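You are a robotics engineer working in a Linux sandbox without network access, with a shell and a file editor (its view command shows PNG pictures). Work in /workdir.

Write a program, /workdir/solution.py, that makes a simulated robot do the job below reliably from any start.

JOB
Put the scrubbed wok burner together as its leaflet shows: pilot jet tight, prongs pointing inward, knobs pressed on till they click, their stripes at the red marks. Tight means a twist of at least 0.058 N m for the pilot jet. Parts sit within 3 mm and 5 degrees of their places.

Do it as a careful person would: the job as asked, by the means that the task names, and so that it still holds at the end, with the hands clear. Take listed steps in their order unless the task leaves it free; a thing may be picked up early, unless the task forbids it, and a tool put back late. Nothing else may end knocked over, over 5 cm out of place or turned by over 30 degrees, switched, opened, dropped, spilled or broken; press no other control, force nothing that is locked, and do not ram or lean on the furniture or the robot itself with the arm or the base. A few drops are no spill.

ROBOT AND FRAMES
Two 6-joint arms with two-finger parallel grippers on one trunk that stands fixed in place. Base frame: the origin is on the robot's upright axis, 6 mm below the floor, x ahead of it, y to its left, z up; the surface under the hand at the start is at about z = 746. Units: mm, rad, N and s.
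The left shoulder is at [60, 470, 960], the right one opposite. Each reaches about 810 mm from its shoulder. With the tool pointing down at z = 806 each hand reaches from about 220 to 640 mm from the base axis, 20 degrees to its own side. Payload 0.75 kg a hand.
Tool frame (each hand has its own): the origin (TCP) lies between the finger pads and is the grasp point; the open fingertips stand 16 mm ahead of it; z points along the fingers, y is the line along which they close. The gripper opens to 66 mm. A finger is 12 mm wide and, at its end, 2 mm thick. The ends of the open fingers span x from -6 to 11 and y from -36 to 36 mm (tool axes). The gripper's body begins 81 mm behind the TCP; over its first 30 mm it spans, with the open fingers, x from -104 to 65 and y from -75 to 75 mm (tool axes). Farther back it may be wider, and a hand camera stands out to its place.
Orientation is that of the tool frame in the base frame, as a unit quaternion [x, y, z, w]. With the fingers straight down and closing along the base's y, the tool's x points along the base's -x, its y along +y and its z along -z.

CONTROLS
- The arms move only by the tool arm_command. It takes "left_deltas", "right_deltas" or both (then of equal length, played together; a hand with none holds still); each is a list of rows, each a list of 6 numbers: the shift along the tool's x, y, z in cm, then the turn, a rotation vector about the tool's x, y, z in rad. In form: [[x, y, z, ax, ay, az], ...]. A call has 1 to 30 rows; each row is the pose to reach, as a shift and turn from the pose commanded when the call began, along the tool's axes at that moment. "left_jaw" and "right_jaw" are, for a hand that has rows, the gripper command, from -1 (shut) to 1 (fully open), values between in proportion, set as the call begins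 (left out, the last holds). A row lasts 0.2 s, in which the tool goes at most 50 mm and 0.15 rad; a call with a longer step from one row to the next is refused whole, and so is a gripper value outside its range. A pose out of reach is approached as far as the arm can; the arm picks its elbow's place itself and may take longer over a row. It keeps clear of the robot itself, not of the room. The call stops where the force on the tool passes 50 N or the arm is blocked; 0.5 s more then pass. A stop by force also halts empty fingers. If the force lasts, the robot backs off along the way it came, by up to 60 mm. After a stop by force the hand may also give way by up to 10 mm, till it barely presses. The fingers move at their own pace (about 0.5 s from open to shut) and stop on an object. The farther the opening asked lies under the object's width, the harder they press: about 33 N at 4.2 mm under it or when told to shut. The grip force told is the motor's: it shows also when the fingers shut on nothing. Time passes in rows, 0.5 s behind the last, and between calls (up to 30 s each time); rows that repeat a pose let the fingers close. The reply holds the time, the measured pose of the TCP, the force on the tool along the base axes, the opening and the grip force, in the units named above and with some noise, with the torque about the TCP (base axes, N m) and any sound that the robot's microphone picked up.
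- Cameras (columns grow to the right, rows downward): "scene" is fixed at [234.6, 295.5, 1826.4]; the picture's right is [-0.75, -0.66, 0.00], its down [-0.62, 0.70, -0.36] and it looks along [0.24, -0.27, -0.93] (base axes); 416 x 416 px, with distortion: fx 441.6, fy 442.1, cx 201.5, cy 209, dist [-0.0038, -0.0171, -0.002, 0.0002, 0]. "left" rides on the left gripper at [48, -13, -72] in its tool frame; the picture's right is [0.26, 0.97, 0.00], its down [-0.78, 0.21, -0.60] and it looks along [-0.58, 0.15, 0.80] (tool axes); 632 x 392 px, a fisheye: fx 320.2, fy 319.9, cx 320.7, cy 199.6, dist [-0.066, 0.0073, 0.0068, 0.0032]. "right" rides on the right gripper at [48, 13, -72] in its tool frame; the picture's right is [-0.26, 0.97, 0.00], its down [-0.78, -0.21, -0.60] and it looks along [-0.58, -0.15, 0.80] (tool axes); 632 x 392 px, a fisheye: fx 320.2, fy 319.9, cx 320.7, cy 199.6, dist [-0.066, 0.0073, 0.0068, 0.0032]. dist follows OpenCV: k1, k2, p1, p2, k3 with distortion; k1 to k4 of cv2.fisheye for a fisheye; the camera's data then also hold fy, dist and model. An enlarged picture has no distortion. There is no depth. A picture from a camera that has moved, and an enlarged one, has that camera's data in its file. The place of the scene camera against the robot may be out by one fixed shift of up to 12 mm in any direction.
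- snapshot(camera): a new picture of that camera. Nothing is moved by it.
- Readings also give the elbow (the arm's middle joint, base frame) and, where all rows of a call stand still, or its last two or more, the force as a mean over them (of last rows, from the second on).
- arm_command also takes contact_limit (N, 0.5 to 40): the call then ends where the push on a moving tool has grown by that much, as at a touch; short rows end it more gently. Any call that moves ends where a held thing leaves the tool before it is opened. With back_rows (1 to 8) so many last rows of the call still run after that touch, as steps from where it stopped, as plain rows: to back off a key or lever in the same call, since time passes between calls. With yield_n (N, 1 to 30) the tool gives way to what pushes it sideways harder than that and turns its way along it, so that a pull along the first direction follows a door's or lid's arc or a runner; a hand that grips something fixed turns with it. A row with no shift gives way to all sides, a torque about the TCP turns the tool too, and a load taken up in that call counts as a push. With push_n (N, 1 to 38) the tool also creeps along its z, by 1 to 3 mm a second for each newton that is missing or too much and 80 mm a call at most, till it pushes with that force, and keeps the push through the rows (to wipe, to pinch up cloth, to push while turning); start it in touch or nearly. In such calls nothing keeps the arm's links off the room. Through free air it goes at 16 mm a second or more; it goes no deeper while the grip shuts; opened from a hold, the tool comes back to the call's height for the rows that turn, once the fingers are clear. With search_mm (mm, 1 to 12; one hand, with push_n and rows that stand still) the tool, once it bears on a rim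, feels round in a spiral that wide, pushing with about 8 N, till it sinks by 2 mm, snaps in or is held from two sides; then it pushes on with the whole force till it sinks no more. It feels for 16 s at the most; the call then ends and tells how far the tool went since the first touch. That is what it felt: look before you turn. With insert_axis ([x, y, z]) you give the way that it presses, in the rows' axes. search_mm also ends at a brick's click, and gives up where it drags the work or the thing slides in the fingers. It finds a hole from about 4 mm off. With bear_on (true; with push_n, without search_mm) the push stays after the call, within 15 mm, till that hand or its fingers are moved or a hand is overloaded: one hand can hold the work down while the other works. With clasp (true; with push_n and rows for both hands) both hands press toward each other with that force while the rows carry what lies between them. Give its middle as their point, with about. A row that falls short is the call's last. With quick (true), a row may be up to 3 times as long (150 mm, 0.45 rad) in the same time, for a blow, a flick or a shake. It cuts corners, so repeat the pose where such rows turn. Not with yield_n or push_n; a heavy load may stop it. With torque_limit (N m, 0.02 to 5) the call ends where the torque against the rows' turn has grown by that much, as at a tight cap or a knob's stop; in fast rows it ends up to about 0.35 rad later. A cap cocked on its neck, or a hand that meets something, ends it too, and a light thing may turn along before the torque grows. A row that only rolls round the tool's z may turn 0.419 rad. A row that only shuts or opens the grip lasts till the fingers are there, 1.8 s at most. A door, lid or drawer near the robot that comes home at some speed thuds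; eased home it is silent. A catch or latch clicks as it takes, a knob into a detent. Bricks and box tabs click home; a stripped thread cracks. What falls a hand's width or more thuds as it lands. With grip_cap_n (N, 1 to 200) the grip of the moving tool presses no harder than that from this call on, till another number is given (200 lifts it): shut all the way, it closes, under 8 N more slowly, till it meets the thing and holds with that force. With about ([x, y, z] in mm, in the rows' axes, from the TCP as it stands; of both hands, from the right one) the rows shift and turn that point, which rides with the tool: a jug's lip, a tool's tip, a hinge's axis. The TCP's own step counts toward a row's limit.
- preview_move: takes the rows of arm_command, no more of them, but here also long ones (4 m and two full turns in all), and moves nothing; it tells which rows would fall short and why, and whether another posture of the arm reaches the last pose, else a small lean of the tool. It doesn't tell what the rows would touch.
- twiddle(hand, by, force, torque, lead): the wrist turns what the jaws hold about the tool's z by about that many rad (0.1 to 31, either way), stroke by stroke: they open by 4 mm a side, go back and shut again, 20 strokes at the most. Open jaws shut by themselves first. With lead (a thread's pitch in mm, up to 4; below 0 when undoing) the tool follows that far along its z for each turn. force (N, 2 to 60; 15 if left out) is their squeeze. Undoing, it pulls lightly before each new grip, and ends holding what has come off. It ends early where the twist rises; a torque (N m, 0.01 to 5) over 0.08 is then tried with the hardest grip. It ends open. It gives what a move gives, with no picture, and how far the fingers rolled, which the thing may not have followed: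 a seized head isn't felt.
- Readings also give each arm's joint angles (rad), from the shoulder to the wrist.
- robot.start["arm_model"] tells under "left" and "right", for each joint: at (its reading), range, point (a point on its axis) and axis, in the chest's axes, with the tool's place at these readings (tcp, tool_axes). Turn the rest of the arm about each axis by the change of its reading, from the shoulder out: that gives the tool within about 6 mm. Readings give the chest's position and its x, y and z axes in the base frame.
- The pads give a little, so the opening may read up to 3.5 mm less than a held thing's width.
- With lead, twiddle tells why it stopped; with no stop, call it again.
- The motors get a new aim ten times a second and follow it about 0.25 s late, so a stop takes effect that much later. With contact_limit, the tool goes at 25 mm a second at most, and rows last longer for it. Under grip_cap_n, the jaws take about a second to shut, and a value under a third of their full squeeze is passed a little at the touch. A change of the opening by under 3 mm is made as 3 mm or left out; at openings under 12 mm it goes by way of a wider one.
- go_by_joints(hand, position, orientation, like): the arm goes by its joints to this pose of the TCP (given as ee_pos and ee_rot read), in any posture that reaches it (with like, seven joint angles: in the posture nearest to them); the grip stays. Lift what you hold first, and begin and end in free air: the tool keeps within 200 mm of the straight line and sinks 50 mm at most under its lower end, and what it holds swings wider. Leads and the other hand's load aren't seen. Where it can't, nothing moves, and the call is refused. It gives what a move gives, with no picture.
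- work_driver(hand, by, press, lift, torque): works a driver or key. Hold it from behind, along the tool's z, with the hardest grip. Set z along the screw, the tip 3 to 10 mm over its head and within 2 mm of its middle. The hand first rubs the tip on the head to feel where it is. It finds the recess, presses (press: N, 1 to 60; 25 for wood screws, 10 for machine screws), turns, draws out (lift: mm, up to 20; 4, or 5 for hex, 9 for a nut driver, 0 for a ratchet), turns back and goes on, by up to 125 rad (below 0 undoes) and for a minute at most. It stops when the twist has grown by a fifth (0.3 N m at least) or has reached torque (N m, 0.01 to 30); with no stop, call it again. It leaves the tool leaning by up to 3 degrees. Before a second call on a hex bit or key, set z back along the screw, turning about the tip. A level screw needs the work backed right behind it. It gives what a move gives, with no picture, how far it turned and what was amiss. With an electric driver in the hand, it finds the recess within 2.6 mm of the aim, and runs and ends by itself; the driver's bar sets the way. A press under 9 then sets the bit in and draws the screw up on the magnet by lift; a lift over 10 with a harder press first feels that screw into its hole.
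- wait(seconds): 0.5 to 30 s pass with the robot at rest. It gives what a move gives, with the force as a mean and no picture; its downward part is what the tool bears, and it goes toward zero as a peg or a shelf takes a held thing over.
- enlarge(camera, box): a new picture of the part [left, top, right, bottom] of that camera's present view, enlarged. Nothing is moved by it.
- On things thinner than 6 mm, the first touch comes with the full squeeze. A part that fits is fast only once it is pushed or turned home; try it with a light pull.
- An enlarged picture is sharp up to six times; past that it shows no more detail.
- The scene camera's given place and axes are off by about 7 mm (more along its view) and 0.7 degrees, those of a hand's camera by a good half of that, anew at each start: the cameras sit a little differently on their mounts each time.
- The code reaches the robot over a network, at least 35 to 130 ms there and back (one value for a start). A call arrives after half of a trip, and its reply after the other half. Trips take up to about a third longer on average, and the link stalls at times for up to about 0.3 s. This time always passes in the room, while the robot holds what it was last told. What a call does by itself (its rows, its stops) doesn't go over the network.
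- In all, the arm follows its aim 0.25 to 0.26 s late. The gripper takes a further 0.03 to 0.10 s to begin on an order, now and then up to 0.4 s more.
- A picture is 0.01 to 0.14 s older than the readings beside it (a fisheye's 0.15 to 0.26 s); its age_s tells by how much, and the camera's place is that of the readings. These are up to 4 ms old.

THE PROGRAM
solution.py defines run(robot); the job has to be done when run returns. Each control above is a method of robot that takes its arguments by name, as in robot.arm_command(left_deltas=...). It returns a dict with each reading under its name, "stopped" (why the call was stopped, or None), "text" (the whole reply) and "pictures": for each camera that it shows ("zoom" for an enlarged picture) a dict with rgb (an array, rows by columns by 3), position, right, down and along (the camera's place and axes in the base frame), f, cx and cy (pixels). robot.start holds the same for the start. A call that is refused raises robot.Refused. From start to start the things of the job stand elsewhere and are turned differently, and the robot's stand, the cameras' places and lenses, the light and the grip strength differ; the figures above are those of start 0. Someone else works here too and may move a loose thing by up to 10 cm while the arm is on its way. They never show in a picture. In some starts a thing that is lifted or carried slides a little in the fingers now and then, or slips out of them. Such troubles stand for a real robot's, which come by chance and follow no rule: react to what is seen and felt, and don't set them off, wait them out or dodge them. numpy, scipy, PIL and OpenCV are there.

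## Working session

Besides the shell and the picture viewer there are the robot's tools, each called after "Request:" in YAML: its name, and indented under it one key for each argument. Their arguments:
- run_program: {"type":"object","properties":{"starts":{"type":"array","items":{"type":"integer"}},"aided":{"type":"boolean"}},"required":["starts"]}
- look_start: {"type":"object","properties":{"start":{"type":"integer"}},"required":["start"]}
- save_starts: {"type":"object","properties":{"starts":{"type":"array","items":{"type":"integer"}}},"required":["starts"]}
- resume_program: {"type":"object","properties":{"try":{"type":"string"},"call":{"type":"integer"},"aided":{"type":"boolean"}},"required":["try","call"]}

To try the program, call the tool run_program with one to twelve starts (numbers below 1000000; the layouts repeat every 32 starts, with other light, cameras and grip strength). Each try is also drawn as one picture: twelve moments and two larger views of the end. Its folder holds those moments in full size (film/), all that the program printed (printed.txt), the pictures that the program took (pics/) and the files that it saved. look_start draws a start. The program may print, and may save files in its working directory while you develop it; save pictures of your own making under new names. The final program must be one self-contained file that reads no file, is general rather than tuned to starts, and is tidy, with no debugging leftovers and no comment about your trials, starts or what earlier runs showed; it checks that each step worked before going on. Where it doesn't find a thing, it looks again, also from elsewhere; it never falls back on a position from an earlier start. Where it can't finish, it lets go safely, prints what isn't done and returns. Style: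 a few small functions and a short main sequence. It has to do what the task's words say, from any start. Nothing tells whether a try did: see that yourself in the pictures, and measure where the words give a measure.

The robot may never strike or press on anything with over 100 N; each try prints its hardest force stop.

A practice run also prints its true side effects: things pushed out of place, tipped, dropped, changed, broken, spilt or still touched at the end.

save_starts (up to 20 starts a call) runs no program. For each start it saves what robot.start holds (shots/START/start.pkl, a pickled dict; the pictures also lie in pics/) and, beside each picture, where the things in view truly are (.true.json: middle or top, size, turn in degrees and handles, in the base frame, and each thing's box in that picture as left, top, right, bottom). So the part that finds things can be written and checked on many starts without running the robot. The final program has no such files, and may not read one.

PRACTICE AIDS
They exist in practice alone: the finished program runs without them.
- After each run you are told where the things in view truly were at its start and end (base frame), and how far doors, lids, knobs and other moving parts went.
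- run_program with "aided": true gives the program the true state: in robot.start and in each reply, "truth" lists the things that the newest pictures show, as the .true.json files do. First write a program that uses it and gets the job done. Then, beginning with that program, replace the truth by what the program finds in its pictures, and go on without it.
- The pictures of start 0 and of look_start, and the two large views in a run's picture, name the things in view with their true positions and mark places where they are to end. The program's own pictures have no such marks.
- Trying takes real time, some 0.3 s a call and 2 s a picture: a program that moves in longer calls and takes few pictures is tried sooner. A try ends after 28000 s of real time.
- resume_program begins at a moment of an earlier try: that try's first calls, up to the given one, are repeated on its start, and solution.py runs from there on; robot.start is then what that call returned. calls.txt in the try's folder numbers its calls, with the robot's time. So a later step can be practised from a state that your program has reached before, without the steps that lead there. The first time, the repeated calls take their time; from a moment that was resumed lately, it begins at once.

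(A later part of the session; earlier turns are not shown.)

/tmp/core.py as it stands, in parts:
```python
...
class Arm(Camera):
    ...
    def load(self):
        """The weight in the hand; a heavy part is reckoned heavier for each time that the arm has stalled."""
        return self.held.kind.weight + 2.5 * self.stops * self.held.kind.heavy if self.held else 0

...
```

View /workdir/tmp/m.png

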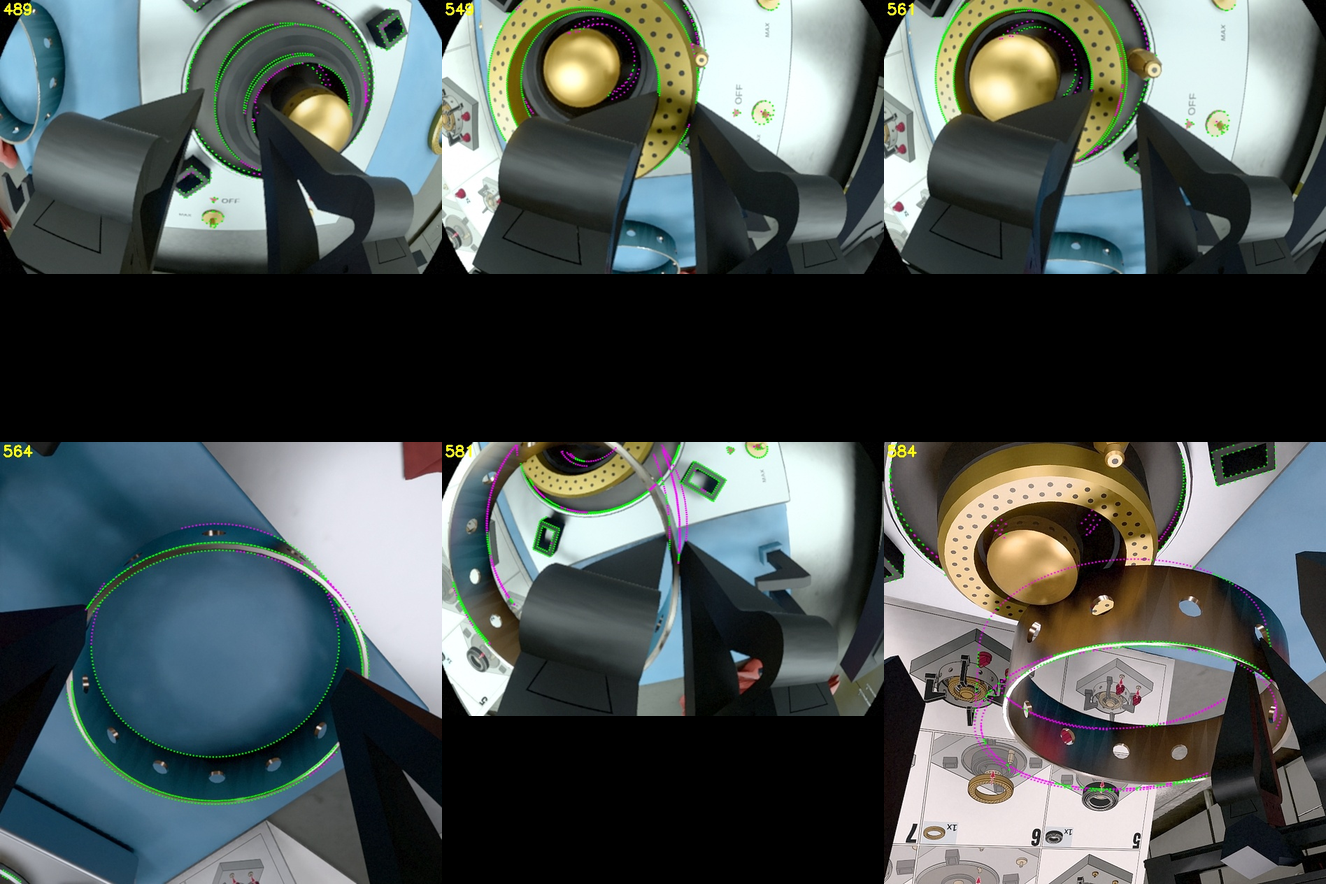

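```bash
cd /workdir && grep -E "^\[(57[6-9]|58[0-9])\]" runs/058_start61/log.txt | cut -c1-220; cat src/dbg.py | cut -c1-240; cat dev/sn.py; ls runs/058_start61 | grep -v "^o\|^k"
```

```text
[576]   jaws n=1 0 2.9 33.2
[576] carry wind guard left slant 10 up w 4 op 2.9 cost -0.2 last [-0.  0.  0.] time 833.0 real 1056
[578]   track wind guard 0.75 moved [-0.1 -0.2 -1.3  0.7  0.5  0.3] sd [0.9 0.8 1.2 0.5 0.5 1. ] at [ 15.4 296.4 -41. ] t2.9 truth[-0.5 -0.3  0.1] t3
[581]   lock 0.71 [-1.  -0.1 -0.1 -0.1 -0.2 -0. ] sd [0.3 0.3 0.2]
[581]   track wind guard 0.26 moved [ 4.4 11.9  2.  10.5  6.5  2.9] sd [0.8 0.8 1.4 0.7 0.7 2.4] at [33.  63.6 63.2] t14.8 truth[ 7.1 20.5 -6.4] t10
[584]   lock 0.67 [-0.2 -1.   1.1 -0.   0.  -0. ] sd [0.2 0.2 0.2]
[584]   track wind guard 0.35 moved [ 7.  13.5  3.4  2.2 -1.5  8.3] sd [1.8 1.2 1.3 0.3 0.4 1.9] at [38.7 62.1 63.9] t4.5 truth[ 4.5 18.8 -6.9] t10
[584]   triangulate n=0 [38.7 62.1 63.9] t4.5 truth[ 4.5 18.8 -6.9] t10
[585]   lock 0.71 [-1.3  0.9 -0.3 -0.1 -0.1  0. ] sd [0.3 0.3 0.2]
[585]   track wind guard 0.63 moved [12.1 31.5 -4.7  8.1 -0.1 20.4] sd [0.8 0.6 1.2 0.5 0.5 1.7] at [42.5 82.2 56.1] t10.3 truth[-0.6  0.8  1.3] t10
[587]   lock 0.67 [-1.2 -0.4 -0.7 -0.3 -0.1 -0. ] sd [0.3 0.4 0.5]
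[587]   track wind guard 0.60 moved [-16.9  -9.4 -12.2   1.9   5.  -10.8] sd [1.  0.9 1.3 0.7 0.6 2.1] at [-21.2  -3.3  24.7] t7.0 truth[-5.9 -7.3  0.5] t9
import pickle,time as _t,traceback,os
np.set_printoptions(suppress=True,linewidth=220,precision=1)
_L=open('log.txt','w');_N=[0,0];_T0=_t.time();_B=[];_truth={};_TT={}
def say(*a): print('[%d]'%_N[0],*a,file=_L,flush=True)
class _R:
    def __init__(s,r): s.r=r;s.start=r.start;s.Refused=r.Refused
    def __getattr__(s,n):
        def f(**k):
            if _t.time()-_T0>_LIM[1]: raise Cut
            t=_t.time();x=getattr(s.r,n)(**k);_N[0]+=1;_TT[n]=_TT.get(n,0)+_t.time()-t
            if n in('snapshot','enlarge'):
                if x.get('truth'): _truth['t']=x['truth'];_world(x['truth'])
            else:
                ex=[l for l in x['text'].split('\n') if not l.startswith(('time','left_','right_','chest','truth','stops so')) and 'joints allow' not in l]
                if ex or x['stopped']: say('!!',x['stopped'],ex)
            return x
        return f
def _draw(pic,things,others):
    I=(255*(pic.rgb/255.)**.7).astype('u1')
    for th,ot in zip(things,others):
        o=Outline(pic,[th],ot)
        if not len(o.points): continue
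        pl,st=o.peaks(o.points,3);now=pic.project(o.points)
        good=(st*np.exp(-(pl-(now*o.normal).sum(1)[:,None])**2/4.5)).max(1)
        for p,g in zip(now,good): cv2.circle(I,tuple(int(v) for v in p*16),10,(0,255,0) if g>.4 else (255,0,255),-1,cv2.LINE_AA,4)
    cv2.putText(I,str(_N[0]),(4,20),0,.7,(255,255,0),2);cv2.imwrite('o%04d.jpg'%_N[0],I[...,::-1])
def _tw(T): return twist_of(T)*[1,1,1,57.3,57.3,57.3]
_KINDS={id(k.shape):k for k in (JET,INNER,CROWN,RING,FLAME,GUARD,PRONG,KNOB)}
def _tr(kind,T):
    if 'W' not in _truth: return ''
    c=[(apply(_truth['W'],t['centre'])-apply(T,kind.shape.middle),t['tilt']) for t in _truth.get('t',[]) if t['name']==kind.name]
    return 'truth%s t%d'%min(c,key=lambda x:norm(x[0])) if c else ''
_track=track
def track(picture,shape,T,spread,others,doubt):
    r=_track(picture,shape,T,spread,others,doubt);k=_KINDS[id(shape)];m=apply(T,shape.middle)
    say('  track',k.name,'%.2f'%r[0],'moved',_tw(about(-m,r[1]@inv(T))),'sd',np.sqrt(np.diag(r[2]))*[1,1,1,57,57,57],'at',r[1][:3,3],'t%.1f'%np.degrees(np.arccos(min(1,r[1][2,2]))),_tr(k,r[1]))
    _draw(picture,[(shape,r[1]),(BODY,ORIGIN)],[others,[(shape,r[1]),*others[1:]]])
    nm=lambda L:[(_KINDS[id(s)].name,P) for s,P in L if id(s) in _KINDS]
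    pickle.dump(dict(png=cv2.imencode('.png',picture.rgb)[1],pose=picture.pose,focus=picture.focus,centre=picture.centre,fisheye=picture.fisheye,masks=[P for _,P in picture.masks],op=[a.opening for a in _B[0].arms],kind=k.name,T=T,spread=sp
    return r
_fit=fit
def fit(pictures,things,*a,**k):
    r=_fit(pictures,things,*a,**k)
    if things[0][0] is BODY and len(a)==5 and norm(twist_of(r[0])*[1,1,0,0,0,100])>1.5: say('  SLID %.2f'%r[1],_tw(r[0]))
    if things[0][0] is BODY and len(a)==4: say('  lock %.2f'%r[1],_tw(about(-a[1],r[0])),'sd',np.sqrt(np.diag(r[2]))[:3])
    return r
_search=search
def search(picture,kind,ray,terrain,others,*a):
    r=_search(picture,kind,ray,terrain,others,*a)
    if r[1] is None: say('  search',kind.name,'none');return r
    say('  search',kind.name,'%.2f'%r[0],r[1][:3,3],'t%.0f'%np.degrees(np.arccos(min(1,r[1][2,2]))),_tr(kind,r[1]));_draw(picture,[(kind.shape,r[1])],[others]);return r
def _wrap(owner,name,before=None,after=None):
    f=owner[name] if isinstance(owner,dict) else getattr(owner,name)
    def g(*a,**k):
        if before: say(name,*before(*a,**k))
        n=_N[0];r=f(*a,**k)
        if after: say(' ',name,'n=%d'%(_N[0]-n),*after(r,*a,**k))
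        return r
    owner.__setitem__(name,g) if isinstance(owner,dict) else setattr(owner,name,g)
def _mv(b,m,*a):
    return (m.part.kind.name,m.arm.name,'slant %.0f'%np.degrees(np.arccos(-m.hold[2,2])),'up' if m.hold[2,0]>0 else 'down','w',m.grip['width'],'op',m.arm.opening,'cost %.1f'%m.cost,'last' if m.last else 'stand',m.goal[:3,3],'time',m.arm.rep
_wrap(globals(),'pick',_mv);_wrap(globals(),'carry',_mv);_wrap(Arm,'drag',None,lambda r,s,w:(w,r,s.reply[s.name+'_wrist_force']));_wrap(Bench,'facets',None,lambda r,*a:('%.0f'%(np.degrees(np.angle(r))/6),[t['yaw'] for t in _truth.get('t',[]
_wrap(Arm,'lower',None,lambda r,s,goal,point=Arm.PAD,*a,**k:(r,'F %.1f/%.1f'%(s.support,s.idle),apply(s.pose(),point)-apply(goal,point),_tw(s.pose()@inv(goal))[3:],'q',np.array2string(s.angles,precision=2)))
_wrap(Arm,'feel',None,lambda r,s,floor,point,*a,**k:(r,'F %.1f'%(s.support-s.idle),apply(s.pose(),point)))
_wrap(Arm,'press',None,lambda r,s,point,f:(f,'F',s.reply[s.name+'_wrist_force'],'%.1f'%(s.support-s.idle),apply(s.pose(),point)))
_wrap(globals(),'insert',None,lambda r,b,m,*a:(r,misfit(m.part,m.goal)))
_wrap(globals(),'seated',None,lambda r,p,seat:(r,misfit(p,seat)))
_wrap(Arm,'jaws',None,lambda r,s,o,*a,**k:(o,s.opening,s.reply[s.name+'_grasp_force']))
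_wrap(Bench,'triangulate',None,lambda r,b,p,g:(p.pose[:3,3],'t%.1f'%np.degrees(np.arccos(min(1,p.pose[2,2]))),_tr(p.kind,p.pose)))
_wrap(Bench,'rethink',None,lambda r,*a:(r,))
def _cal(r,b,s):
    d=np.array([_tw(A@s.pose(q)@s.mount@B) for q,A,B,_ in s.sightings]);return (s.name,len(d),'rms',np.array2string(np.sqrt((d*d).mean(0)),precision=2),s.errors[:6]*57.3,s.errors[6:12],s.errors[12:]*57.3,'mount',s.mount[:3,3])
_wrap(Bench,'calibrate',None,_cal)
_send=Arm.send;_S=[]
def _snd(s,aims,*a,**k):
    try: _send(s,aims,*a,**k)
    finally: _S.append(dict(n=_N[0],arm=s.name,aim=s.aim,q=s.angles,way=s.way,lead=s.lead(s.angles),load=s.load,t=s.reply['time'],pose=s.pose(),F=s.reply[s.name+'_wrist_force'],M=s.reply[s.name+'_ft_torque'],op=s.opening,g=s.reply[s.name+'_
Arm.send=_snd
_mi=Mishap.__init__
_LIM=[7,4200]
class Cut(BaseException): pass
def _minit(s,*a):
    say('MISHAP',*a);_mi(s,*a);_LIM[0]-=1
    if _B: keep(_B[0])
    if _LIM[0]<=0: raise Cut
Mishap.__init__=_minit
_bi=Bench.__init__
def _binit(s,r): _B.append(s);_bi(s,r)
Bench.__init__=_binit
def keep(b):
    pickle.dump(dict(W=_truth.get('W'),scene=b.scene.mount,board=b.board,arms=[{k:v for k,v in a.__dict__.items() if k not in('robot','hands','lens','held','latest')} for a in b.arms],held=[a.held and b.parts.index(a.held) for a in b.arms],
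def restore(robot,run,n):
    import glob
    d=sorted(glob.glob('/workdir/runs/%s*'%run))[0];k=pickle.load(open(d+'/k%04d.pkl'%n,'rb'));robot.start=pickle.load(open(d+'/start.pkl','rb'));pickle.dump(robot.start,open('start.pkl','wb'))
    b=Bench(robot);b.scene.mount=k['scene'];_N[0]=n;b.board=k.get('board',ORIGIN)
    if k['W'] is not None: _truth['W']=k['W']
    for a,x,h in zip(b.arms,k['arms'],k.get('held',[None]*2)): a.__dict__.update(x);a.held=None if h is None else b.parts[h]
    b.stand=b.arms[0].base@inv(b.arms[0].shoulder)
    for p,x in zip(b.parts,k['parts']): p.pose,p.spread,p.seat,p.fast=x
    return b
def _world(L):
    t=[t for t in L if 'body' in t['name']]
    if t: t=t[0];_truth['W']=inv(shift(*t['centre'][:2],t['foot_top_z'][0]+45)@turn('z',(t['yaw']+90)*DEG)@shift(17.5))
_run=run
def run(robot):
    _world(robot.start.get('truth',[]))
    pickle.dump(robot.start,open('start.pkl','wb'))
    try: main(_R(robot))
    except Cut: print('CUT')
    except Exception as e: say('CRASH',traceback.format_exc());print('CRASH',repr(e)[:80]);keep(_B[0])
    finally: pickle.dump(_S,open('sends.pkl','wb'));print('real %.0f s'%(_t.time()-_T0))
from util import *
run,a,b=sys.argv[1],int(sys.argv[2]),int(sys.argv[3])
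d=sorted(glob.glob('/workdir/runs/%s*'%run))[0]
np.set_printoptions(precision=1)
for s in pickle.load(open(d+'/sends.pkl','rb')):
    if a<=s['n']<=b: print(s['n'],s['arm'][0],s['pose'][:3,3],np.array2string(s['q'][1:3],precision=3),'lag',((s['q']-s['aim'])*1000).round().astype(int),'F',s['F'],s['op'],s['g'],'/'.join(x for x in s['by'] if x not in('g','main','run','install','follow')))
calls.txt
film
film.png
log.txt
pics
printed.txt
sends.pkl
solution.py
start.pkl
t0059.pkl
t0064.pkl
t0078.pkl
t0081.pkl
t0083.pkl
t0096.pkl
t0098.pkl
t0108.pkl
t0110.pkl
t0113.pkl
t0129.pkl
t0130.pkl
t0134.pkl
t0199.pkl
t0202.pkl
t0215.pkl
t0219.pkl
t0230.pkl
t0233.pkl
t0238.pkl
t0248.pkl
t0251.pkl
t0253.pkl
t0267.pkl
t0270.pkl
t0274.pkl
t0279.pkl
t0282.pkl
t0285.pkl
t0296.pkl
t0299.pkl
t0311.pkl
t0314.pkl
t0319.pkl
t0330.pkl
t0333.pkl
t0335.pkl
t0345.pkl
t0349.pkl
t0352.pkl
t0355.pkl
t0371.pkl
t0374.pkl
t0377.pkl
t0413.pkl
t0416.pkl
t0431.pkl
t0436.pkl
t0447.pkl
t0450.pkl
t0455.pkl
t0472.pkl
t0475.pkl
t0477.pkl
t0486.pkl
t0489.pkl
t0492.pkl
t0495.pkl
t0509.pkl
t0512.pkl
t0522.pkl
t0525.pkl
t0530.pkl
t0546.pkl
t0549.pkl
t0551.pkl
t0558.pkl
t0561.pkl
t0564.pkl
t0567.pkl
t0578.pkl
t0581.pkl
t0584.pkl
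t0585.pkl
t0587.pkl
t0598.pkl
t0600.pkl
t0608.pkl
t0610.pkl
t0613.pkl
t0622.pkl
t0623.pkl
t0627.pkl
t0630.pkl
t0633.pkl
t0644.pkl
t0648.pkl
t0650.pkl
t0653.pkl
t0672.pkl
t0673.pkl
t0683.pkl
t0686.pkl
t0689.pkl
t0692.pkl
t0703.pkl
t0707.pkl
t0709.pkl
t0712.pkl
t0729.pkl
t0730.pkl
t0734.pkl
t0737.pkl
t0740.pkl
t0743.pkl
t0755.pkl
t0760.pkl
t0762.pkl
t0765.pkl
t0782.pkl
t0783.pkl
t0787.pkl
t0790.pkl
t0793.pkl
t0796.pkl
t0807.pkl
t0810.pkl
t0812.pkl
t0815.pkl
t0838.pkl
t0841.pkl
t0845.pkl
t0850.pkl
t0853.pkl
t0856.pkl
t0868.pkl
t0873.pkl
t0884.pkl
t0887.pkl
t0892.pkl
t0906.pkl
t0911.pkl
t0914.pkl
t0926.pkl
t0935.pkl
t0938.pkl
t0941.pkl
t0952.pkl
t0956.pkl
t0968.pkl
t0973.pkl
t0976.pkl
t0994.pkl
t0999.pkl
t1001.pkl
t1008.pkl
t1018.pkl
t1021.pkl
t1026.pkl
t1029.pkl
t1047.pkl
t1052.pkl
t1055.pkl
t1058.pkl
t1061.pkl
t1064.pkl
```

```bash
cd /workdir/dev && python3 sn.py 058_start61 562 600 | cut -c1-200; python3 - <<'E'
import pickle,numpy as np
np.set_printoptions(precision=2,suppress=True,linewidth=200)
S=pickle.load(open('/workdir/runs/058_start61/sends.pkl','rb'))
for s in S:
    if 520<=s['n']<=587 and (s['arm']=='right' or s['n']>=576): print(s['n'],s['arm'],'q',s['q'],'aim',s['aim'],s['pose'][:3,3])
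E
cat ../src/4kin.py; cat ../src/7plan.py
```

```text
562 l [-29.8 338.8 108.2] [0.602 1.369] lag [ -4  46   6  14   5 -18] F [5.0, -0.5, -0.7] 22.0 0.1 locate/inspect/watch/travel
563 l [-29.  338.8 109.2] [0.599 1.37 ] lag [ -4  43  21  20   0 -17] F [0.7, 0.1, -0.8] 65.9 0.0 locate/inspect/watch/travel
565 l [-32.4 356.6  30. ] [0.767 1.389] lag [ -2  14  14  25   1 -13] F [-0.1, 0.1, 1.1] 65.9 0.0 perform/pick/travel
566 l [-32.9 356.4  23. ] [0.786 1.383] lag [ -2  15  23  23  -7 -24] F [-3.4, 0.0, 0.8] 65.9 0.0 perform/pick/travel
568 l [-37.7 352.5  21.6] [0.774 1.409] lag [  2  40  14  21  -2 -14] F [4.9, 0.9, -1.7] 18.0 0.1 pick/grasp/reach
569 l [-38.4 352.6  20.6] [0.775 1.413] lag [  2  14  18  21  -3 -14] F [1.0, 0.7, 1.4] 18.0 0.1 grasp/alight/tare/nudge
570 l [-34.1 349.8  20.3] [0.776 1.412] lag [  2  15  16  25   4 -21] F [-0.3, 0.1, 1.5] 18.0 0.0 alight/lower/nudge
571 l [-31.1 349.1  13.7] [0.789 1.414] lag [  1  12  14  28   1 -28] F [0.4, -0.4, 1.7] 18.0 0.1 alight/lower/nudge
572 l [-32.6 349.    7.1] [0.8   1.421] lag [  2  11  19  24  -8 -24] F [-0.2, 0.0, 2.0] 18.0 0.0 alight/lower/nudge
573 l [-34.2 349.1   2. ] [0.811 1.42 ] lag [  2  15  17  24  -2 -24] F [-1.3, -0.6, 0.8] 18.0 0.0 alight/lower/nudge
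574 l [-33.4 348.6   0.6] [0.814 1.422] lag [  1  15  18  21  -1 -24] F [0.0, -0.1, 1.6] 18.0 0.0 alight/lower/nudge
575 l [-32.5 348.8   0.6] [0.812 1.424] lag [  2  13  20  22 -11 -13] F [1.1, 0.1, 1.8] 18.0 0.1 pick/grasp/alight/ease
576 l [-32.8 349.1   0.3] [0.813 1.424] lag [  4  13  20  20 -10 -27] F [-0.4, 0.1, 2.1] 2.9 33.2 pick/grasp/jaws
577 l [-38.7 352.3   8.7] [0.795 1.423] lag [  0  57  25  20  -3 -19] F [3.3, 0.3, -8.8] 2.9 33.5 carry/lift/reach
579 l [-33.1  94.6 108.3] [0.895 0.872] lag [ 78  31  26  34   0 -56] F [-4.2, 11.5, -2.6] 7.6 33.1 perform/carry/travel
580 l [-32.2  93.7 109.2] [0.897 0.865] lag [ 77  62  19  35   9 -60] F [3.8, 8.1, -4.5] 7.6 33.4 perform/carry/travel
582 r [-140.3  -64.4  210.3] [0.9   0.592] lag [ 4  8 10 -1 11  1] F [-3.7, -3.9, -1.0] 65.9 0.1 gauge/sight/watch/travel
583 r [-136.8  -66.9  207.7] [0.902 0.599] lag [ 3 40  3  0  3  0] F [4.8, 6.3, 0.3] 65.9 0.0 gauge/sight/watch/travel
586 l [-61.6  56.4  85.9] [0.927 0.909] lag [ -1  35  16  18  -3 -26] F [1.0, -0.1, -5.0] 4.7 32.9 perform/carry/reach
588 l [-60.5  59.1  58.4] [0.868 1.114] lag [  1  71  14  15   4 -17] F [5.4, -3.6, -5.8] 3.2 33.3 <genexpr>/insert/reach
589 l [-60.5  59.2  58.1] [0.867 1.118] lag [  2  40  18  11   0 -17] F [-0.3, 0.6, -0.1] 3.2 32.9 insert/tare/nudge
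590 l [-57.7  56.9  58.5] [0.867 1.117] lag [  1  41  17  18  10 -32] F [-1.7, 1.0, -3.9] 3.6 33.0 insert/lower/nudge
591 l [-55.5  54.8  58.9] [0.867 1.117] lag [  1  41  17  19   5 -23] F [0.9, 0.4, -4.3] 4.0 33.2 insert/lower/nudge
592 l [-57.1  55.3  59.1] [0.866 1.118] lag [  1  40  18  16   0 -17] F [-2.6, 0.9, -4.5] 4.0 32.6 insert/lower/nudge
593 l [-55.5  54.   59. ] [0.865 1.121] lag [ -5  34  17  19   1 -25] F [0.2, 0.3, -3.5] 4.0 33.3 insert/feel/nudge
594 l [-55.   54.2  57.3] [0.868 1.123] lag [ -4  31  16  18   3 -27] F [-0.4, 1.0, -2.2] 4.0 33.0 insert/feel/nudge
595 l [-54.   53.5  57. ] [0.87  1.121] lag [ -3  28  11  18   7 -26] F [-1.5, 0.5, 0.8] 4.0 33.3 insert/feel/nudge
596 l [-53.8  53.4  56.8] [0.87  1.121] lag [ -3  23   8  17  13 -25] F [-4.1, 3.3, 6.1] 4.0 32.8 insert/feel/nudge
597 l [-53.9  53.4  56.9] [0.87  1.122] lag [  2  40  18  11   0 -17] F [-1.6, 0.6, 0.5] 4.0 32.7 carry/<genexpr>/insert/ease
599 l [-58.7  60.3  60.6] [0.865 1.092] lag [  1  73  20   3   1 -12] F [1.5, -0.9, -7.3] 2.9 32.4 <genexpr>/insert/reach
520 right q [0.99 1.16 0.87 0.17 1.19 0.72] aim [1.   1.14 0.86 0.17 1.2  0.72] [-256.55 -114.66  -34.93]
521 right q [0.99 1.12 0.87 0.17 1.23 0.72] aim [1.   1.08 0.86 0.17 1.24 0.72] [-257.71 -116.08  -16.5 ]
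523 right q [ 0.99  0.6   1.49  0.04  1.01 -0.51] aim [ 0.99  0.56  1.49  0.04  1.01 -0.52] [-294.2  -203.26   76.39]
524 right q [ 0.99  0.59  1.49  0.04  1.01 -0.51] aim [ 0.99  0.56  1.49  0.04  1.02 -0.52] [-295.12 -204.7    76.36]
526 right q [-0.1  -0.35  2.05  0.    1.43 -0.  ] aim [-0.1  -0.36  2.05 -0.    1.44  0.  ] [-387.48 -583.72  218.4 ]
527 right q [-0.1  -0.35  2.05 -0.    1.44  0.  ] aim [-0.1  -0.36  2.03 -0.    1.44  0.  ] [-388.72 -583.66  219.94]
576 left q [ 0.05  0.81  1.42 -0.11  1.   -0.81] aim [ 0.05  0.8   1.4  -0.13  1.01 -0.79] [-32.8  349.11   0.33]
577 left q [ 0.05  0.8   1.42 -0.09  1.05 -0.84] aim [ 0.05  0.74  1.4  -0.11  1.05 -0.82] [-38.65 352.29   8.7 ]
579 left q [-0.45  0.89  0.87 -0.11  1.39 -1.55] aim [-0.53  0.86  0.85 -0.14  1.4  -1.49] [-33.11  94.56 108.26]
580 left q [-0.45  0.9   0.86 -0.11  1.4  -1.55] aim [-0.53  0.84  0.85 -0.14  1.39 -1.49] [-32.2   93.67 109.17]
582 right q [ 0.95  0.9   0.59  0.01  1.08 -0.  ] aim [ 0.95  0.89  0.58  0.01  1.07 -0.  ] [-140.31  -64.38  210.3 ]
583 right q [ 0.95  0.9   0.6   0.    1.07 -0.  ] aim [ 0.94  0.86  0.6   0.    1.07 -0.  ] [-136.82  -66.86  207.74]
586 left q [-0.49  0.93  0.91 -0.25  1.35 -1.08] aim [-0.49  0.89  0.89 -0.27  1.35 -1.05] [-61.56  56.38  85.87]
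# ---------------------------------------------------------------- the arms' geometry

UPPER_ARM, FOREARM, HAND, CROOK = 305.85, 300., 199.75, .196
EASE, STRENGTH = 8.5, 10.7  # moments (N m) that a shoulder raises with ease, and at most
LOWEST, HIGHEST = np.array([-2, -.9, .26, -2.95, .2, -2.95]), np.array([2, 1.2 + CROOK, 2.3, 2.95, 2.12, 2.95])


def forward(q):
    """The tool's pose, seen from the shoulder, for the joint angles q."""
    a, b, c, d, e, f = np.moveaxis(np.asarray(q), -1, 0)
    return (turn("z", a) @ turn("y", b) @ shift(z=UPPER_ARM) @ turn("y", c) @ shift(z=FOREARM)
            @ turn("z", d) @ turn("y", e) @ turn("z", f) @ shift(z=HAND))


def backward(T, bend=.2):
    """The joint angles for tool poses seen from the shoulder; where they are out of reach the elbow keeps the least bend."""
    w = T[..., :3, 3] - HAND * T[..., :3, 2]
    waist = np.arctan2(w[..., 1], w[..., 0])
    elbow = np.arccos(np.clip(((w * w).sum(-1) - UPPER_ARM ** 2 - FOREARM ** 2) / (2 * UPPER_ARM * FOREARM), -1, np.cos(bend)))
    shoulder = np.arctan2(norm(w[..., :2], axis=-1), w[..., 2]) - np.arctan2(FOREARM * np.sin(elbow), UPPER_ARM + FOREARM * np.cos(elbow))
    M = turn("y", -shoulder - elbow) @ turn("z", -waist) @ T
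    return np.stack([waist, shoulder, elbow, np.arctan2(M[..., 1, 2], M[..., 0, 2]), np.arccos(np.clip(M[..., 2, 2], -1, 1)),
                     np.arctan2(M[..., 2, 1], -M[..., 2, 0])], -1)


def sweep(a, b):
    """The length (mm) of an even move between two postures, at its fastest; a radian of the tool's turn counts as 320."""
    T = forward(np.linspace(a, b, 9))
    steps = 8 * twist_of(inv(T[:-1]) @ T[1:]).reshape(8, 2, 3)
    return max((norm(steps, axis=2) * [1, 320]).max(), 200 * abs(b - a).max())


def moment(q, weight=0):
    """The moment (N m) about the shoulder of the arm and of a weight (N) in its hand."""
    b, c = q[..., 1], q[..., 2]
    return (15.8 * UPPER_ARM * np.sin(b) + 7.5 * FOREARM * np.sin(b + c) + (4 + weight) * norm(forward(q)[..., :2, 3], axis=-1)) / 1000


def overloaded(q, weight, limit=STRENGTH):
    """Whether a weight is held so far out that the shoulder can still lower it, but no longer raise it."""
    return moment(q, weight) > limit


def strain(q):
    """How awkward postures are: infinite past the joints' limits, and growing toward them."""
    slack = np.minimum(q - LOWEST, HIGHEST - q)
    cost = (np.maximum(1 - slack / [.1, .12, .4, .2, .2, .2], 0) ** 2) @ [1, 3, 6, 2, 2, 2] + 6 * np.maximum(.8 - q[..., 4], 0) ** 2
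    return np.where(slack.min(-1) > 0, cost, np.inf)


# ---------------------------------------------------------------- planning

class Terrain:
    """The heights of all that stands on the table, on a grid."""
    CELL, CORNER, CELLS = 2, np.array([-500, -700]), np.array([450, 700])

    def __init__(self, things, stand, board):
        grid = np.stack(np.meshgrid(*[c + self.CELL * np.arange(n) for c, n in zip(self.CORNER, self.CELLS)], 0, indexing="ij"), -1)[:, :, 0]
        x, y, _ = np.moveaxis(apply(inv(board), grid), 2, 0)
        leaflet, cloth, trunk = (x > 160) & (abs(y) < 240), (y > 380) & (abs(x + 30) < 140), apply(inv(stand), grid)[..., 0] < 195
        areas = [(abs(grid + [25, 0, 0]) <= [134, 110, 0]).all(2), (abs(x + 10) <= 170) & (abs(y) <= 370), leaflet, cloth, trunk]
        self.exact = np.select(areas, [0, BOARD_TOP, 4 * (x - 170), np.minimum(.6 * (y - 445), 100), stand[2, 3] + 850], TABLE_TOP)
        for shape, T in [(BODY, ORIGIN), *[(SOCKET.shape, board @ T @ shift(z=-2)) for T in HOLDERS], *things]:
            points = apply(T, shape.cloud(1.7))
            np.maximum.at(self.exact, self.cells(points), points[:, 2])
        self.near, self.wide = [cv2.dilate(self.exact, cv2.getStructuringElement(cv2.MORPH_ELLIPSE, (n, n))) for n in (3, 11)]
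        self.firm = cv2.erode(np.where(leaflet | cloth, TABLE_TOP, self.exact), np.ones((5, 5)))

    def cells(self, points):
        index = np.clip(np.rint((points[..., :2] - self.CORNER) / self.CELL), 0, self.CELLS - 1).astype(int)
        return index[..., 0], index[..., 1]

    def gap(self, poses, points, heights):
        """How far the points, carried to each of the poses, stay above the heights."""
        p = points @ np.swapaxes(poses[..., :3, :3], -1, -2) + poses[..., None, :3, 3]
        return (p[..., 2] - heights[self.cells(p)]).min(-1)

    def landing(self, shape, R, eye, ray):
        """The pose of a shape, turned by R, that has come down along a ray with its middle until it rests."""
        centred, height = shift(*-apply(R, shape.middle)) @ R, BOARD_TOP + 20
        for _ in range(3):
            height -= self.gap(shift(*eye + ray * (height - eye[2]) / ray[2]) @ centred, shape.cloud(5), self.firm)
        return shift(*eye + ray * (height - eye[2]) / ray[2]) @ centred

    def sunk(self, shape, T):
        """The pose of a shape after a straight fall."""
        return shift(z=-max(self.gap(T, shape.cloud(5), self.firm), 0)) @ T

    def crowding(self, poses, opening):
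        """How closely tool poses pass the things around them: infinite where they would touch."""
        tips, rest = fingertips(opening).cloud(5), np.r_[knuckles(opening).cloud(12), PALM.cloud(16)]
        clear = (self.gap(poses, tips, self.exact) > 0) & (self.gap(poses, rest, self.near) > 4)
        wide = np.minimum(self.gap(poses, tips, self.wide), self.gap(poses, rest, self.wide) - 14)
        return np.where(clear, np.clip(-wide / 5, 0, 2) + np.clip(-3 * self.gap(poses, tips, self.near), 0, 15), np.inf)

    def headroom(self, T, points, margin):
        """How far a pose has to rise for the points that it carries to pass over everything."""
        return max(0., margin - self.gap(T, points, self.wide))


def options(arms, kind, pose, terrain, seating=0, choice=None):
    """For each arm and grip, the cost of holding a part in a pose, and the tool's pose in the part's frame.

    A ring that is let go over its seat may lean; with a seating of 1, as far as to touch down with its edge."""
    choice, leans = choice or kind.grips, np.unique(np.linspace(-1, 1, 5) * seating * kind.drop / kind.shape.radius)
    leaning = np.array([[motion(np.r_[0, 0, 0, lean * g["pose"][:3, 1]]) @ g["pose"] for g in choice] for lean in leans])
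    holds, costs, best = np.concatenate(kind.alike[:, None, None] @ leaning), [], []
    tools = pose @ holds
    slant = np.arccos(np.clip(-tools[..., 2, 2], -1, 1))
    for arm in arms:
        cost = np.maximum(strain(q := arm.solve(tools)), strain(arm.solve(shift(z=35) @ tools)))
        cost += 3 * slant ** 2 - tools[..., 2, 0] + 4 * np.resize(abs(leans), (len(holds), 1)) + [g["penalty"] / 2 for g in choice]
        if kind is GUARD and not seating:
            cost += np.interp(moment(q, kind.weight), (8.5, 10.2, 13), (0, .8, 23))
        cost[slant > 72 * DEG] = np.inf
        for k, grip in enumerate(choice):
            cost[np.argsort(cost[:, k])[14 * len(leans):], k] = np.inf
            left = np.isfinite(cost[:, k])
            if left.any():
                cost[left, k] += terrain.crowding(tools[left, k], min(grip["width"] + 4, 66) if seating else grip["opening"])
        costs.append(cost.min(0))
        best.append(holds[cost.argmin(0), np.arange(len(choice))])
    return np.concatenate(costs), np.concatenate(best)


def free_places(radius, terrain):
    """Patches of the table in front of the burner on which nothing lies."""
    clear = lathe([(r, 1) for r in np.arange(0, radius + 5, 10)]).reshape(-1, 3)
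    return [T for y in range(-240, 161, 80) if terrain.gap(T := shift(-190 - max(radius, 70), y, TABLE_TOP), clear, terrain.wide) > 0]


def stands(part, terrain):
    """Ways to set a part down for a new grip: the pose to let go in, and the pose in which it then rests."""
    kind = part.kind
    sockets = [(T @ R, T @ R) for T in SOCKETS for R in spins(2) if kind is PRONG and terrain.gap(T, np.array([[0, 0, 20]]), terrain.near) > 0]
    turns = [(R, R) for R in spins(1 if kind.round else 8) if kind is not PRONG]
    if kind is KNOB:
        turns += [(R @ turn("x", lean * DEG), R) for R in spins(8) for lean in (35, -35)]
    if part.pose[2, 2] < .8:
        lying = {PRONG: [turn("y", 57 * DEG), *turn("x", [np.pi / 2, -np.pi / 2])], KNOB: [shift(*-part.pose[:3, 3]) @ part.pose]}
        turns += [(R, R) for tilt in lying.get(kind, [turn("y", np.pi / 2)]) for R in spins(8) @ tilt]
    return sockets + [tuple(T @ shift(z=-apply(R, kind.shape.cloud(5))[:, 2].min()) @ R for R in pair)
                      for T in free_places(kind.shape.radius, terrain) for pair in turns]


def about_seat(bench, part):
    """The terrain that the fingers must clear at a part's seat; the one inside the burner ring may brush the crown."""
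    return bench.terrain(part, *[p for p in bench.parts if part.kind is RING and p.kind in (INNER, CROWN)])


class Move:
    """One arm's taking a part and setting it down at a goal.

    A prong let go leaning backward rocks over onto its toe, so it is bowed a little, and more where the yielding arm pushes it back.
    A knob is set down turned a little, since the yielding wrist twists it back as it presses."""
    DETOUR = 3

    def __init__(self, arms, part, place, rest, taking, giving, later):
        k = np.argmin(taking[0] + giving[0])
        self.arm, self.other = arms if k < len(part.kind.grips) else arms[::-1]
        self.part, self.grip, self.cost, self.last = part, part.kind.grips[k % len(part.kind.grips)], taking[0][k] + giving[0][k] + later, not later
        self.hold, self.place, self.rest = taking[1][k], place, rest
        allowance = {PRONG: turn("y", (1 - .7 * place[0, 0]) * DEG), KNOB: turn("z", -self.arm.side * DEG)}.get(part.kind, ORIGIN)
        self.goal = place @ allowance @ giving[1][k] @ inv(self.hold)

    def adapt(self, bench):
        """Turns the goal of a round part to suit the way it really sits in the hand."""
        (cost,), (hold,) = options([self.arm], self.part.kind, self.place, about_seat(bench, self.part), 1.1, [dict(self.grip, pose=self.hold)])
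        if np.isfinite(cost):
            self.goal = self.place @ hold @ inv(self.hold)
        elif self.arm.solve(self.over(0))[2] < LOWEST[2]:
            raise Mishap(f"the {self.part.kind.name} sits askew in the hand")

    def fitted(self):
        """Whether the part goes into or onto something, rather than on the table."""
        return self.last or (self.part.kind is PRONG and self.place[2, 2] > .9)

    def foot(self):
        """Where the middle of the part's foot is in the tool's frame."""
        return inv(self.hold)[:3, 3]

    def over(self, height, inward=0, aside=0):
        """The tool's pose with the part over its goal, and off it toward the shoulder or to the side."""
        x, y = unit(self.arm.inward(self.goal))
        return shift(inward * x - aside * y, inward * y + aside * x, height) @ self.goal @ self.hold


def cheapest(moves):
    return min((move for move in moves if move and np.isfinite(move.cost)), key=lambda move: move.cost, default=None)


def plan(bench, part, seat):
    """The first move of the best way to bring a part to its seat, by way of up to three stands."""
    arms, kind, terrain = bench.arms, part.kind, bench.terrain(part)
    taking, seating = options(arms, kind, part.pose, terrain), options(arms, kind, shift(z=kind.drop) @ seat, about_seat(bench, part), .6)
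    moves, detour = [Move(arms, part, seat, seat, taking, seating, 0)], Move.DETOUR * (2 if kind is PRONG else 1)
    if moves[0].cost > taking[0].min() + seating[0].min() + detour:
        places = stands(part, terrain)
        giving = [options(arms, kind, put, terrain) for put, _ in places]
        retaking = np.array([g[0] if np.allclose(put, rest) else options(arms, kind, rest, terrain)[0] + 3 for g, (put, rest) in zip(giving, places)])
        if places:
            later = (retaking + seating[0]).min(1) + detour
            for _ in range(2):
                later = np.minimum(later, (retaking + np.min([g[0] + cost for g, cost in zip(giving, later)], 0)).min(1) + detour)
            moves += [Move(arms, part, *place, taking, g, cost) for place, g, cost in zip(places, giving, later)]
    return cheapest(moves)


def make_way(bench, part):
    """The move that takes the nearest loose neighbour of a part off to a stand."""
    loose = [p for p in bench.parts if p is not part and p.seat is None and p.pose is not None]
    other = min(loose, key=lambda p: norm(p.middle() - part.middle()) - p.kind.shape.radius, default=part)
    arms, kind, terrain = bench.arms, other.kind, bench.terrain(other)
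    taking = options(arms, kind, other.pose, terrain)
    return cheapest(Move(arms, other, put, rest, taking, options(arms, kind, put, terrain), 1) for put, rest in stands(other, terrain)
                    if norm(other.middle() - part.middle()) < 120 < norm(put[:3, 3] - part.middle()))


def strokes(bench, part, seat):
    """The arm, and its tool's poses, that give the pilot jet a quarter turn most easily."""
    terrain, found = bench.terrain(part), []
    for arm, grip in product(bench.arms, grips((0, 0, 21), "y", 5, 14, 30, (0, 55))):
        tools = seat @ spins(24)[::-1] @ grip["pose"]
        cost = strain(q := arm.solve(tools)) + terrain.crowding(tools, 30) + 3 * np.arccos(-tools[0, 2, 2]) ** 2
        cost[abs(q - np.roll(q, 1, 0)).max(1) > 1] = np.inf
        found += [(np.roll(cost, -k)[:7].max(), arm, np.roll(tools, -k, 0)[:7]) for k in range(24)]
    return min(found, key=lambda f: f[0])[1:]


def pulls(bench):
    """How each arm should draw the burner toward itself, so that the far sockets come within easy reach; 35 mm in all at most."""
    ways = np.array([[arm.inward(far) for far in SOCKETS[:2]] for arm in bench.arms])
    loose, toward = np.concatenate([apply(T, shape.cloud(5)) for shape, T in bench.things()]), unit(ways.sum(1))
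    vacant = [all(norm((T - far)[:3, 3]) > 10 for _, T in bench.things()) for far in SOCKETS[:2]]

    def room(slide):
        return (abs(loose[loose[:, 2] < -5, :2] - slide + [24, 0]) - [134, 110]).max(1).min(initial=30)

    def cost(lengths):
        slide = lengths @ toward
        barred = norm(slide - bench.board[:2, 3]) > 35 or room(slide) < room(0)
        excess = np.maximum(norm(ways - slide, axis=2) - [[720, 735], [735, 720]], 0).min(0)
        return excess ** 2 @ vacant + (1e6 if barred else 200) * np.count_nonzero(lengths)
    return np.diag(min(product((0, 12, 19, 26, 33), repeat=2), key=cost)) @ toward
```

```bash
cd /workdir && cat dev/s6.py; cat dev/util.py; cat src/2parts.py | tail -60; ls runs | sed 's/_start.*//' | sort | uniq -c | tail -20 | tr '\n' ' '
```

```text
from util import *
import glob,os,collections
def filled(picture, kind, T, others):
    eye, points = picture.pose[:3, 3], apply(T, kind.shape.cloud(5))
    rays, pixels = unit(points - eye), picture.project(points)
    shown = (np.minimum(cast(eye, rays, others)[0], picture.free(rays)) > norm(points - eye, axis=1)) & picture.holds(pixels)
    return picture.tone(kind.spot[0])[tuple(np.rint(pixels[shown]).astype(int).T[::-1])].sum() / (shown.sum() + 1)
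R=collections.defaultdict(list)
for f in sorted(glob.glob('/workdir/runs/053*/s[0-9]*.pkl')):
    run,n=f.split('/')[-2],int(f[-8:-4]);p,d=sload(run,n);sc,T,ev=d['result'];k=KINDS[d['kind']]
    if T is None or sc<.42 or k is GUARD: continue
    m=apply(T,k.shape.middle);ray=unit(m-p.pose[:3,3]);ok=any(norm(np.cross(c-m,ray))<14 for c,t in d['true'])
    R[k.name,'S',ok].append(filled(p,k,T,d['back']))
rng=np.random.default_rng(0)
for d in sorted(glob.glob('/workdir/runs/05[123]*')+glob.glob('/workdir/runs/04[35]*')):
    if not os.path.exists(d+'/log.txt'): continue
    for l in open(d+'/log.txt'):
        m=re.match(r'\[(\d+)\] +track (\w+ \w+) (\S+) .*truth\[(.*)\] t(\d+)',l)
        if m and float(m[3])>.5 and norm(np.array(m[4].split(),float))<5 and rng.random()<.25 and 'guard' not in l and os.path.exists(d+'/t%04d.pkl'%int(m[1])):
            p,x=tload(d.split('/')[-1]+'/',int(m[1]));R[m[2],'T',True].append(filled(p,KINDS[m[2]],x['result'][1],[(BODY,ORIGIN),*SURROUNDINGS,*[(KINDS[k].shape,T) for k,T in x['others']]]))
for k in sorted(R): print(k,len(R[k]),np.percentile(R[k],[0,5,25,50,75,95]))
import sys,pickle,glob,time
sys.path.insert(0,'/tmp');sys.path.insert(1,'/workdir/dev')
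from core import *
from ld import mont
np.set_printoptions(suppress=True,linewidth=200,precision=2)
def draw(pic,outl,scale=1,gamma=.7):
    I=(255*(pic.rgb/255.)**gamma).astype('u1')
    if scale!=1: I=cv2.resize(I,None,fx=scale,fy=scale,interpolation=cv2.INTER_CUBIC)
    for o in outl:
        if not len(o.points): continue
        pl,st=o.peaks(o.points,3);now=pic.project(o.points)
        good=(st*np.exp(-(pl-(now*o.normal).sum(1)[:,None])**2/4.5)).max(1)
        for p,g in zip(now,good): cv2.circle(I,tuple(int(v) for v in ((p+.5)*scale-.5)*16),12,(0,255,0) if g>.4 else (255,0,255),-1,cv2.LINE_AA,4)
    return I
import json
def world(s):
    t=[t for t in json.load(open(f'/workdir/shots/{s}/pics/000_scene.true.json'))['things'] if 'body' in t['name']][0]
    return inv(shift(*t['centre'][:2],t['foot_top_z'][0]+45)@turn('z',(t['yaw']+90)*DEG)@shift(17.5))
def tload(run,n):
    d=pickle.load(open(sorted(glob.glob(('/workdir/runs/%s*'%run).replace('/*','')))[0]+'/t%04d.pkl'%n,'rb'))
    P=d['pose'];data=dict(rgb=cv2.imdecode(d['png'],1),position=P[:3,3],right=P[:3,0],down=P[:3,1],along=P[:3,2],f=d['focus'][0],fy=d['focus'][1],cx=d['centre'][0]+.5,cy=d['centre'][1]+.5)
    if d['fisheye'] is not None: data.update(model='fisheye',dist=d['fisheye'])
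    p=Picture(data);sh=[s for o in d['op'] for s in (fingertips(round(o)),knuckles(round(o)),PALM)];p.masks=list(zip(sh,d['masks']));return p,d
def crop(p,shape,T,scale,gamma=.5,dots=True,pad=15):
    o=Outline(p,[(shape,T)]);I=draw(p,[o] if dots else [],scale,gamma);px=p.project(apply(T,shape.quads.reshape(-1,3)))
    a,b=np.maximum(px.min(0)-pad,0).astype(int)*scale,(px.max(0)+pad).astype(int)*scale;return I[a[1]:b[1],a[0]:b[0]]
def sheet(L,fn,cols):
    H=max(i.shape[0] for i in L);W=max(i.shape[1] for i in L);L=[np.pad(i,((0,H-i.shape[0]),(0,W-i.shape[1]),(0,0))) for i in L]
    while len(L)%cols: L.append(L[0]*0)
    cv2.imwrite(fn,np.vstack([np.hstack(L[i:i+cols]) for i in range(0,len(L),cols)])[...,::-1])
import re
KINDS={k.name:k for k in (JET,INNER,CROWN,RING,FLAME,GUARD,PRONG,KNOB)}
def tracks(runs,kind,lo=.5):
    """(run,n,picture,d,true middle,true tilt)"""
    for run in runs:
        for l in open(sorted(glob.glob('/workdir/runs/%s*'%run))[0]+'/log.txt'):
            m=re.match(r'\[(\d+)\] +track %s (\S+) .*truth\[(.*)\] t(\d+)'%kind.name,l)
            if m and float(m[2])>lo:
                off=np.array(m[3].split(),float)
                if norm(off)<9:
                    p,d=tload(run,int(m[1]));d['others']=[(BODY,ORIGIN),*SURROUNDINGS,*[(KINDS[k].shape,T) for k,T in d['others']]]
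                    yield run,int(m[1]),p,d,apply(d['result'][1],kind.shape.middle)+off,int(m[4])
def sload(run,n):
    d=pickle.load(open('/workdir/runs/%s/s%04d.pkl'%(run,n),'rb'))
    P=d['pose'];data=dict(rgb=cv2.imdecode(d['png'],1),position=P[:3,3],right=P[:3,0],down=P[:3,1],along=P[:3,2],f=d['focus'][0],fy=d['focus'][1],cx=d['centre'][0]+.5,cy=d['centre'][1]+.5)
    if d['fisheye'] is not None: data.update(model='fisheye',dist=d['fisheye'])
    p=Picture(data);sh=[s for o in d['op'] for s in (fingertips(round(o)),knuckles(round(o)),PALM)];p.masks=list(zip(sh,d['masks']))
    d['true']=[(apply(d['truth']['W'],t['centre']),t['tilt']) for t in d['truth']['t'] if t['name']==d['kind']]
    d['back']=[(BODY,ORIGIN),*SURROUNDINGS,*[(KINDS[k].shape,T) for k,T in d['others']]];return p,d
PALM = Shape(*[(block(*b), IRON) for b in ((-21, 24, -75, 75, -100, -72), (-66, 24, -32, 32, -200, -97),
                                           (-113, -65, -28, 28, -140, -95), (40, 66, -27, 27, -95, -69))])
CAMERA = 48, 0, -72
HEAVY = 3  # weight (N) from which a part strains the arm


def hand_cloud(opening):
    """Points on a hand and between its fingers."""
    return np.concatenate([*(fingertips(round(opening * k)).cloud(5) for k in (.3, .65, 1)), knuckles(round(opening)).cloud(12), PALM.cloud(12)])


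def grips(point, across, reach, width, opening, slants=(0, 60), penalty=0):
    """Tool poses, in a part's frame, that pinch it across an axis at a point, from a range of slants about that axis."""
    line = shift(*point) @ {"x": turn("z", np.pi / 2), "y": ORIGIN, "z": turn("x", np.pi / 2)}[across]
    return [dict(pose=line @ turn("y", np.pi + slant * DEG) @ flip @ shift(-3.6, 0, -reach), width=width, opening=opening, penalty=penalty)
            for slant in range(-175, 181, 5) if slants[0] <= abs(slant) <= slants[1] for flip in spins(2)]


class Kind:
    """A sort of part: its shape and grips, how deep it enters its seat, and how it shows from above."""

    def __init__(self, name, shape, grips, depth, spot, tilts=(0,), round=True, drop=0, weight=.5):
        self.name, self.shape, self.grips, self.depth, self.spot, self.tilts, self.round = name, shape, grips, depth, spot, tilts, round
        self.alike, self.drop, self.weight, self.heavy = spins(36 if round else 1), drop, weight, weight >= HEAVY


JET = Kind("pilot jet", Shape((lathe([(0, 0), (3.2, 0)], 16), IRON), (lathe([(3.2, 0), (7, 0), (7, 11.6), (0, 11.6)], 24), BRASS),
                              (lathe([(7.5, 11.6), (7.5, 29.8), (3.5, 36.5), (0, 36.5)], 6), BRASS),
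                              (lathe([(3.9, 34), (3.9, 39.3), (2.2, 40.2), (0, 40.2)], 16), BRASS)),
           grips((0, 0, 22), "y", 14, 14, 30, (0, 95)) + grips((0, 0, 20), "z", 14.5, 40, 54, (0, 0), 6)
           + [grip for z in (8, 18, 28) for grip in grips((0, 0, z), "y", 14, 14, 23, (85, 95), 8)], 7.8, ("brass", 0, 11, 10), (90,))
INNER = Kind("inner burner", Shape((lathe([(9.5, 0), (16, 0), (16, 19.8), (21, 34.2), (21, 40), (12.8, 40), (11.85, 39), (11.85, 20),
                                           (9.5, 20), (9.5, 0)], 32), IRON)),
             grips((0, 0, 36), "y", 8, 42, 60) + grips((0, 0, 12), "y", 13, 32, 50, (85, 140), 6), 17, ("iron", 0, 21, 35))
CROWN = Kind("flame crown", Shape((lathe([(0, 0), (11.2, 0)], 32), MIRROR),
                                  (lathe([(11.2, 0), (11.2, 7.2), (21, 7.2), (21, 18.3), (16.5, 22.2), (0, 23)], 32), BRASS)),
             grips((0, 0, 15), "y", 13, 42, 60, (0, 140)), 7, ("brass", 0, 21, 18))
RING = Kind("burner ring", Shape((lathe([(33.8, 0), (51, 0), (53, 2), (53, 24), (51, 26), (36, 26), (36, 31.6), (34.5, 33), (32, 33),
                                         (32, 1.8), (33.8, 0)]), IRON)),
            grips((0, 42, 33.5), "y", -3, 22, 36, (0, 25)) + grips((0, 42.5, 1.5), "y", 2, 21, 36, (150, 180))
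            + grips((0, 34, 29), "y", 16, 4, 16, (0, 50), 40), 7, ("iron", 32, 53, 24), (0, 12), drop=13, weight=5)
FLAME = Kind("flame ring", Shape((lathe([(38.8, 0), (53, 0), (53, 12.8), (50.6, 16), (36.8, 16), (36.8, 2), (38.8, 0)]), BRASS)),
             grips((0, 44.5, 19.5), "y", 4, 16, 32) + grips((0, 44.5, -2), "y", 4, 16, 32, (140, 180)),
             7, ("brass", 37, 53, 14), (0, 12), drop=10, weight=3)
GUARD = Kind("wind guard", Shape((lathe([(78, 46), (78, 1.7), (79.5, 0), (81.2, 0), (81.2, 46)], 64), MIRROR),
                                 (lathe([(81.2, 46), (78, 46)], 64), WHITE)), grips((0, 79.5, 38), "y", 8, 4, 18), 7, ("edge", 77, 82, 46), weight=3)
PRONG_SIDE = np.array([(-10, 0), (10, 0), (10, 54.8), (45, 54.8), (45, 64), (0, 82), (-10, 82)])
PRONG_GRIPS = (grips((4, 0, 68), "y", 6, 12, 30, (0, 70)) + grips((24, 0, 64), "y", 10, 12, 30, (0, 70), 1)
               + grips((17.5, 0, 60), "x", 10, 55, 66, (0, 70), 2) + grips((17.5, 0, 60), "x", 16, 55, 66, (0, 70), 6)
               + [grip for z in (20, 42) for grip in grips((0, 0, z), "x", 14, 20, 34, (75, 115), 6)])
PRONG = Kind("wok prong", Shape((apply(turn("x", np.pi / 2), capped(np.array([np.insert(PRONG_SIDE, 2, y, 1) for y in (-6, 6)]), (0, 65))), IRON),
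                                rounding=1.3),
             [grip for grip in PRONG_GRIPS if norm(apply(grip["pose"], CAMERA)[:2] * [.7, 1]) > 26], 16, ("iron", 0, 12, 12), (0, 57, 90), False, weight=2)
SOCKET = Kind("socket", Shape((sleeve(ORIGIN, 16), IRON)), grips((0, 0, 11), "y", 12, 21, 40), 0, None, round=False)
KNOB = Kind("gas knob", Shape((lathe([(0, 0), (3.4, 0)], 16), (-.5, .3, .5)), (lathe([(3.4, 0), (18.8, 0), (18.8, 11.4), (0, 11.4)], 32), RED),
                              (block(-18.2, 18.2, -5.6, 5.6, 11.4, 29.6), RED),
                              (patch((2.6, -1.6, 29.8), (18, -1.6, 29.8), (18, 1.6, 29.8), (2.6, 1.6, 29.8)), WHITE)),
            grips((0, 0, 21), "y", 12, 11, 30, (0, 90)) + grips((0, 0, 17), "x", 12, 36, 54, (0, 130), 3), 11, ("red", 0, 18, 15), (0, 30), False)


      8 038       8 039       8 040      10 041       1 042      12 043       1 044      12 045      12 046       1 048       1 049       1 050      12 051      12 052      10 053      12 054      12 055      12 056       2 057      12 058 
```

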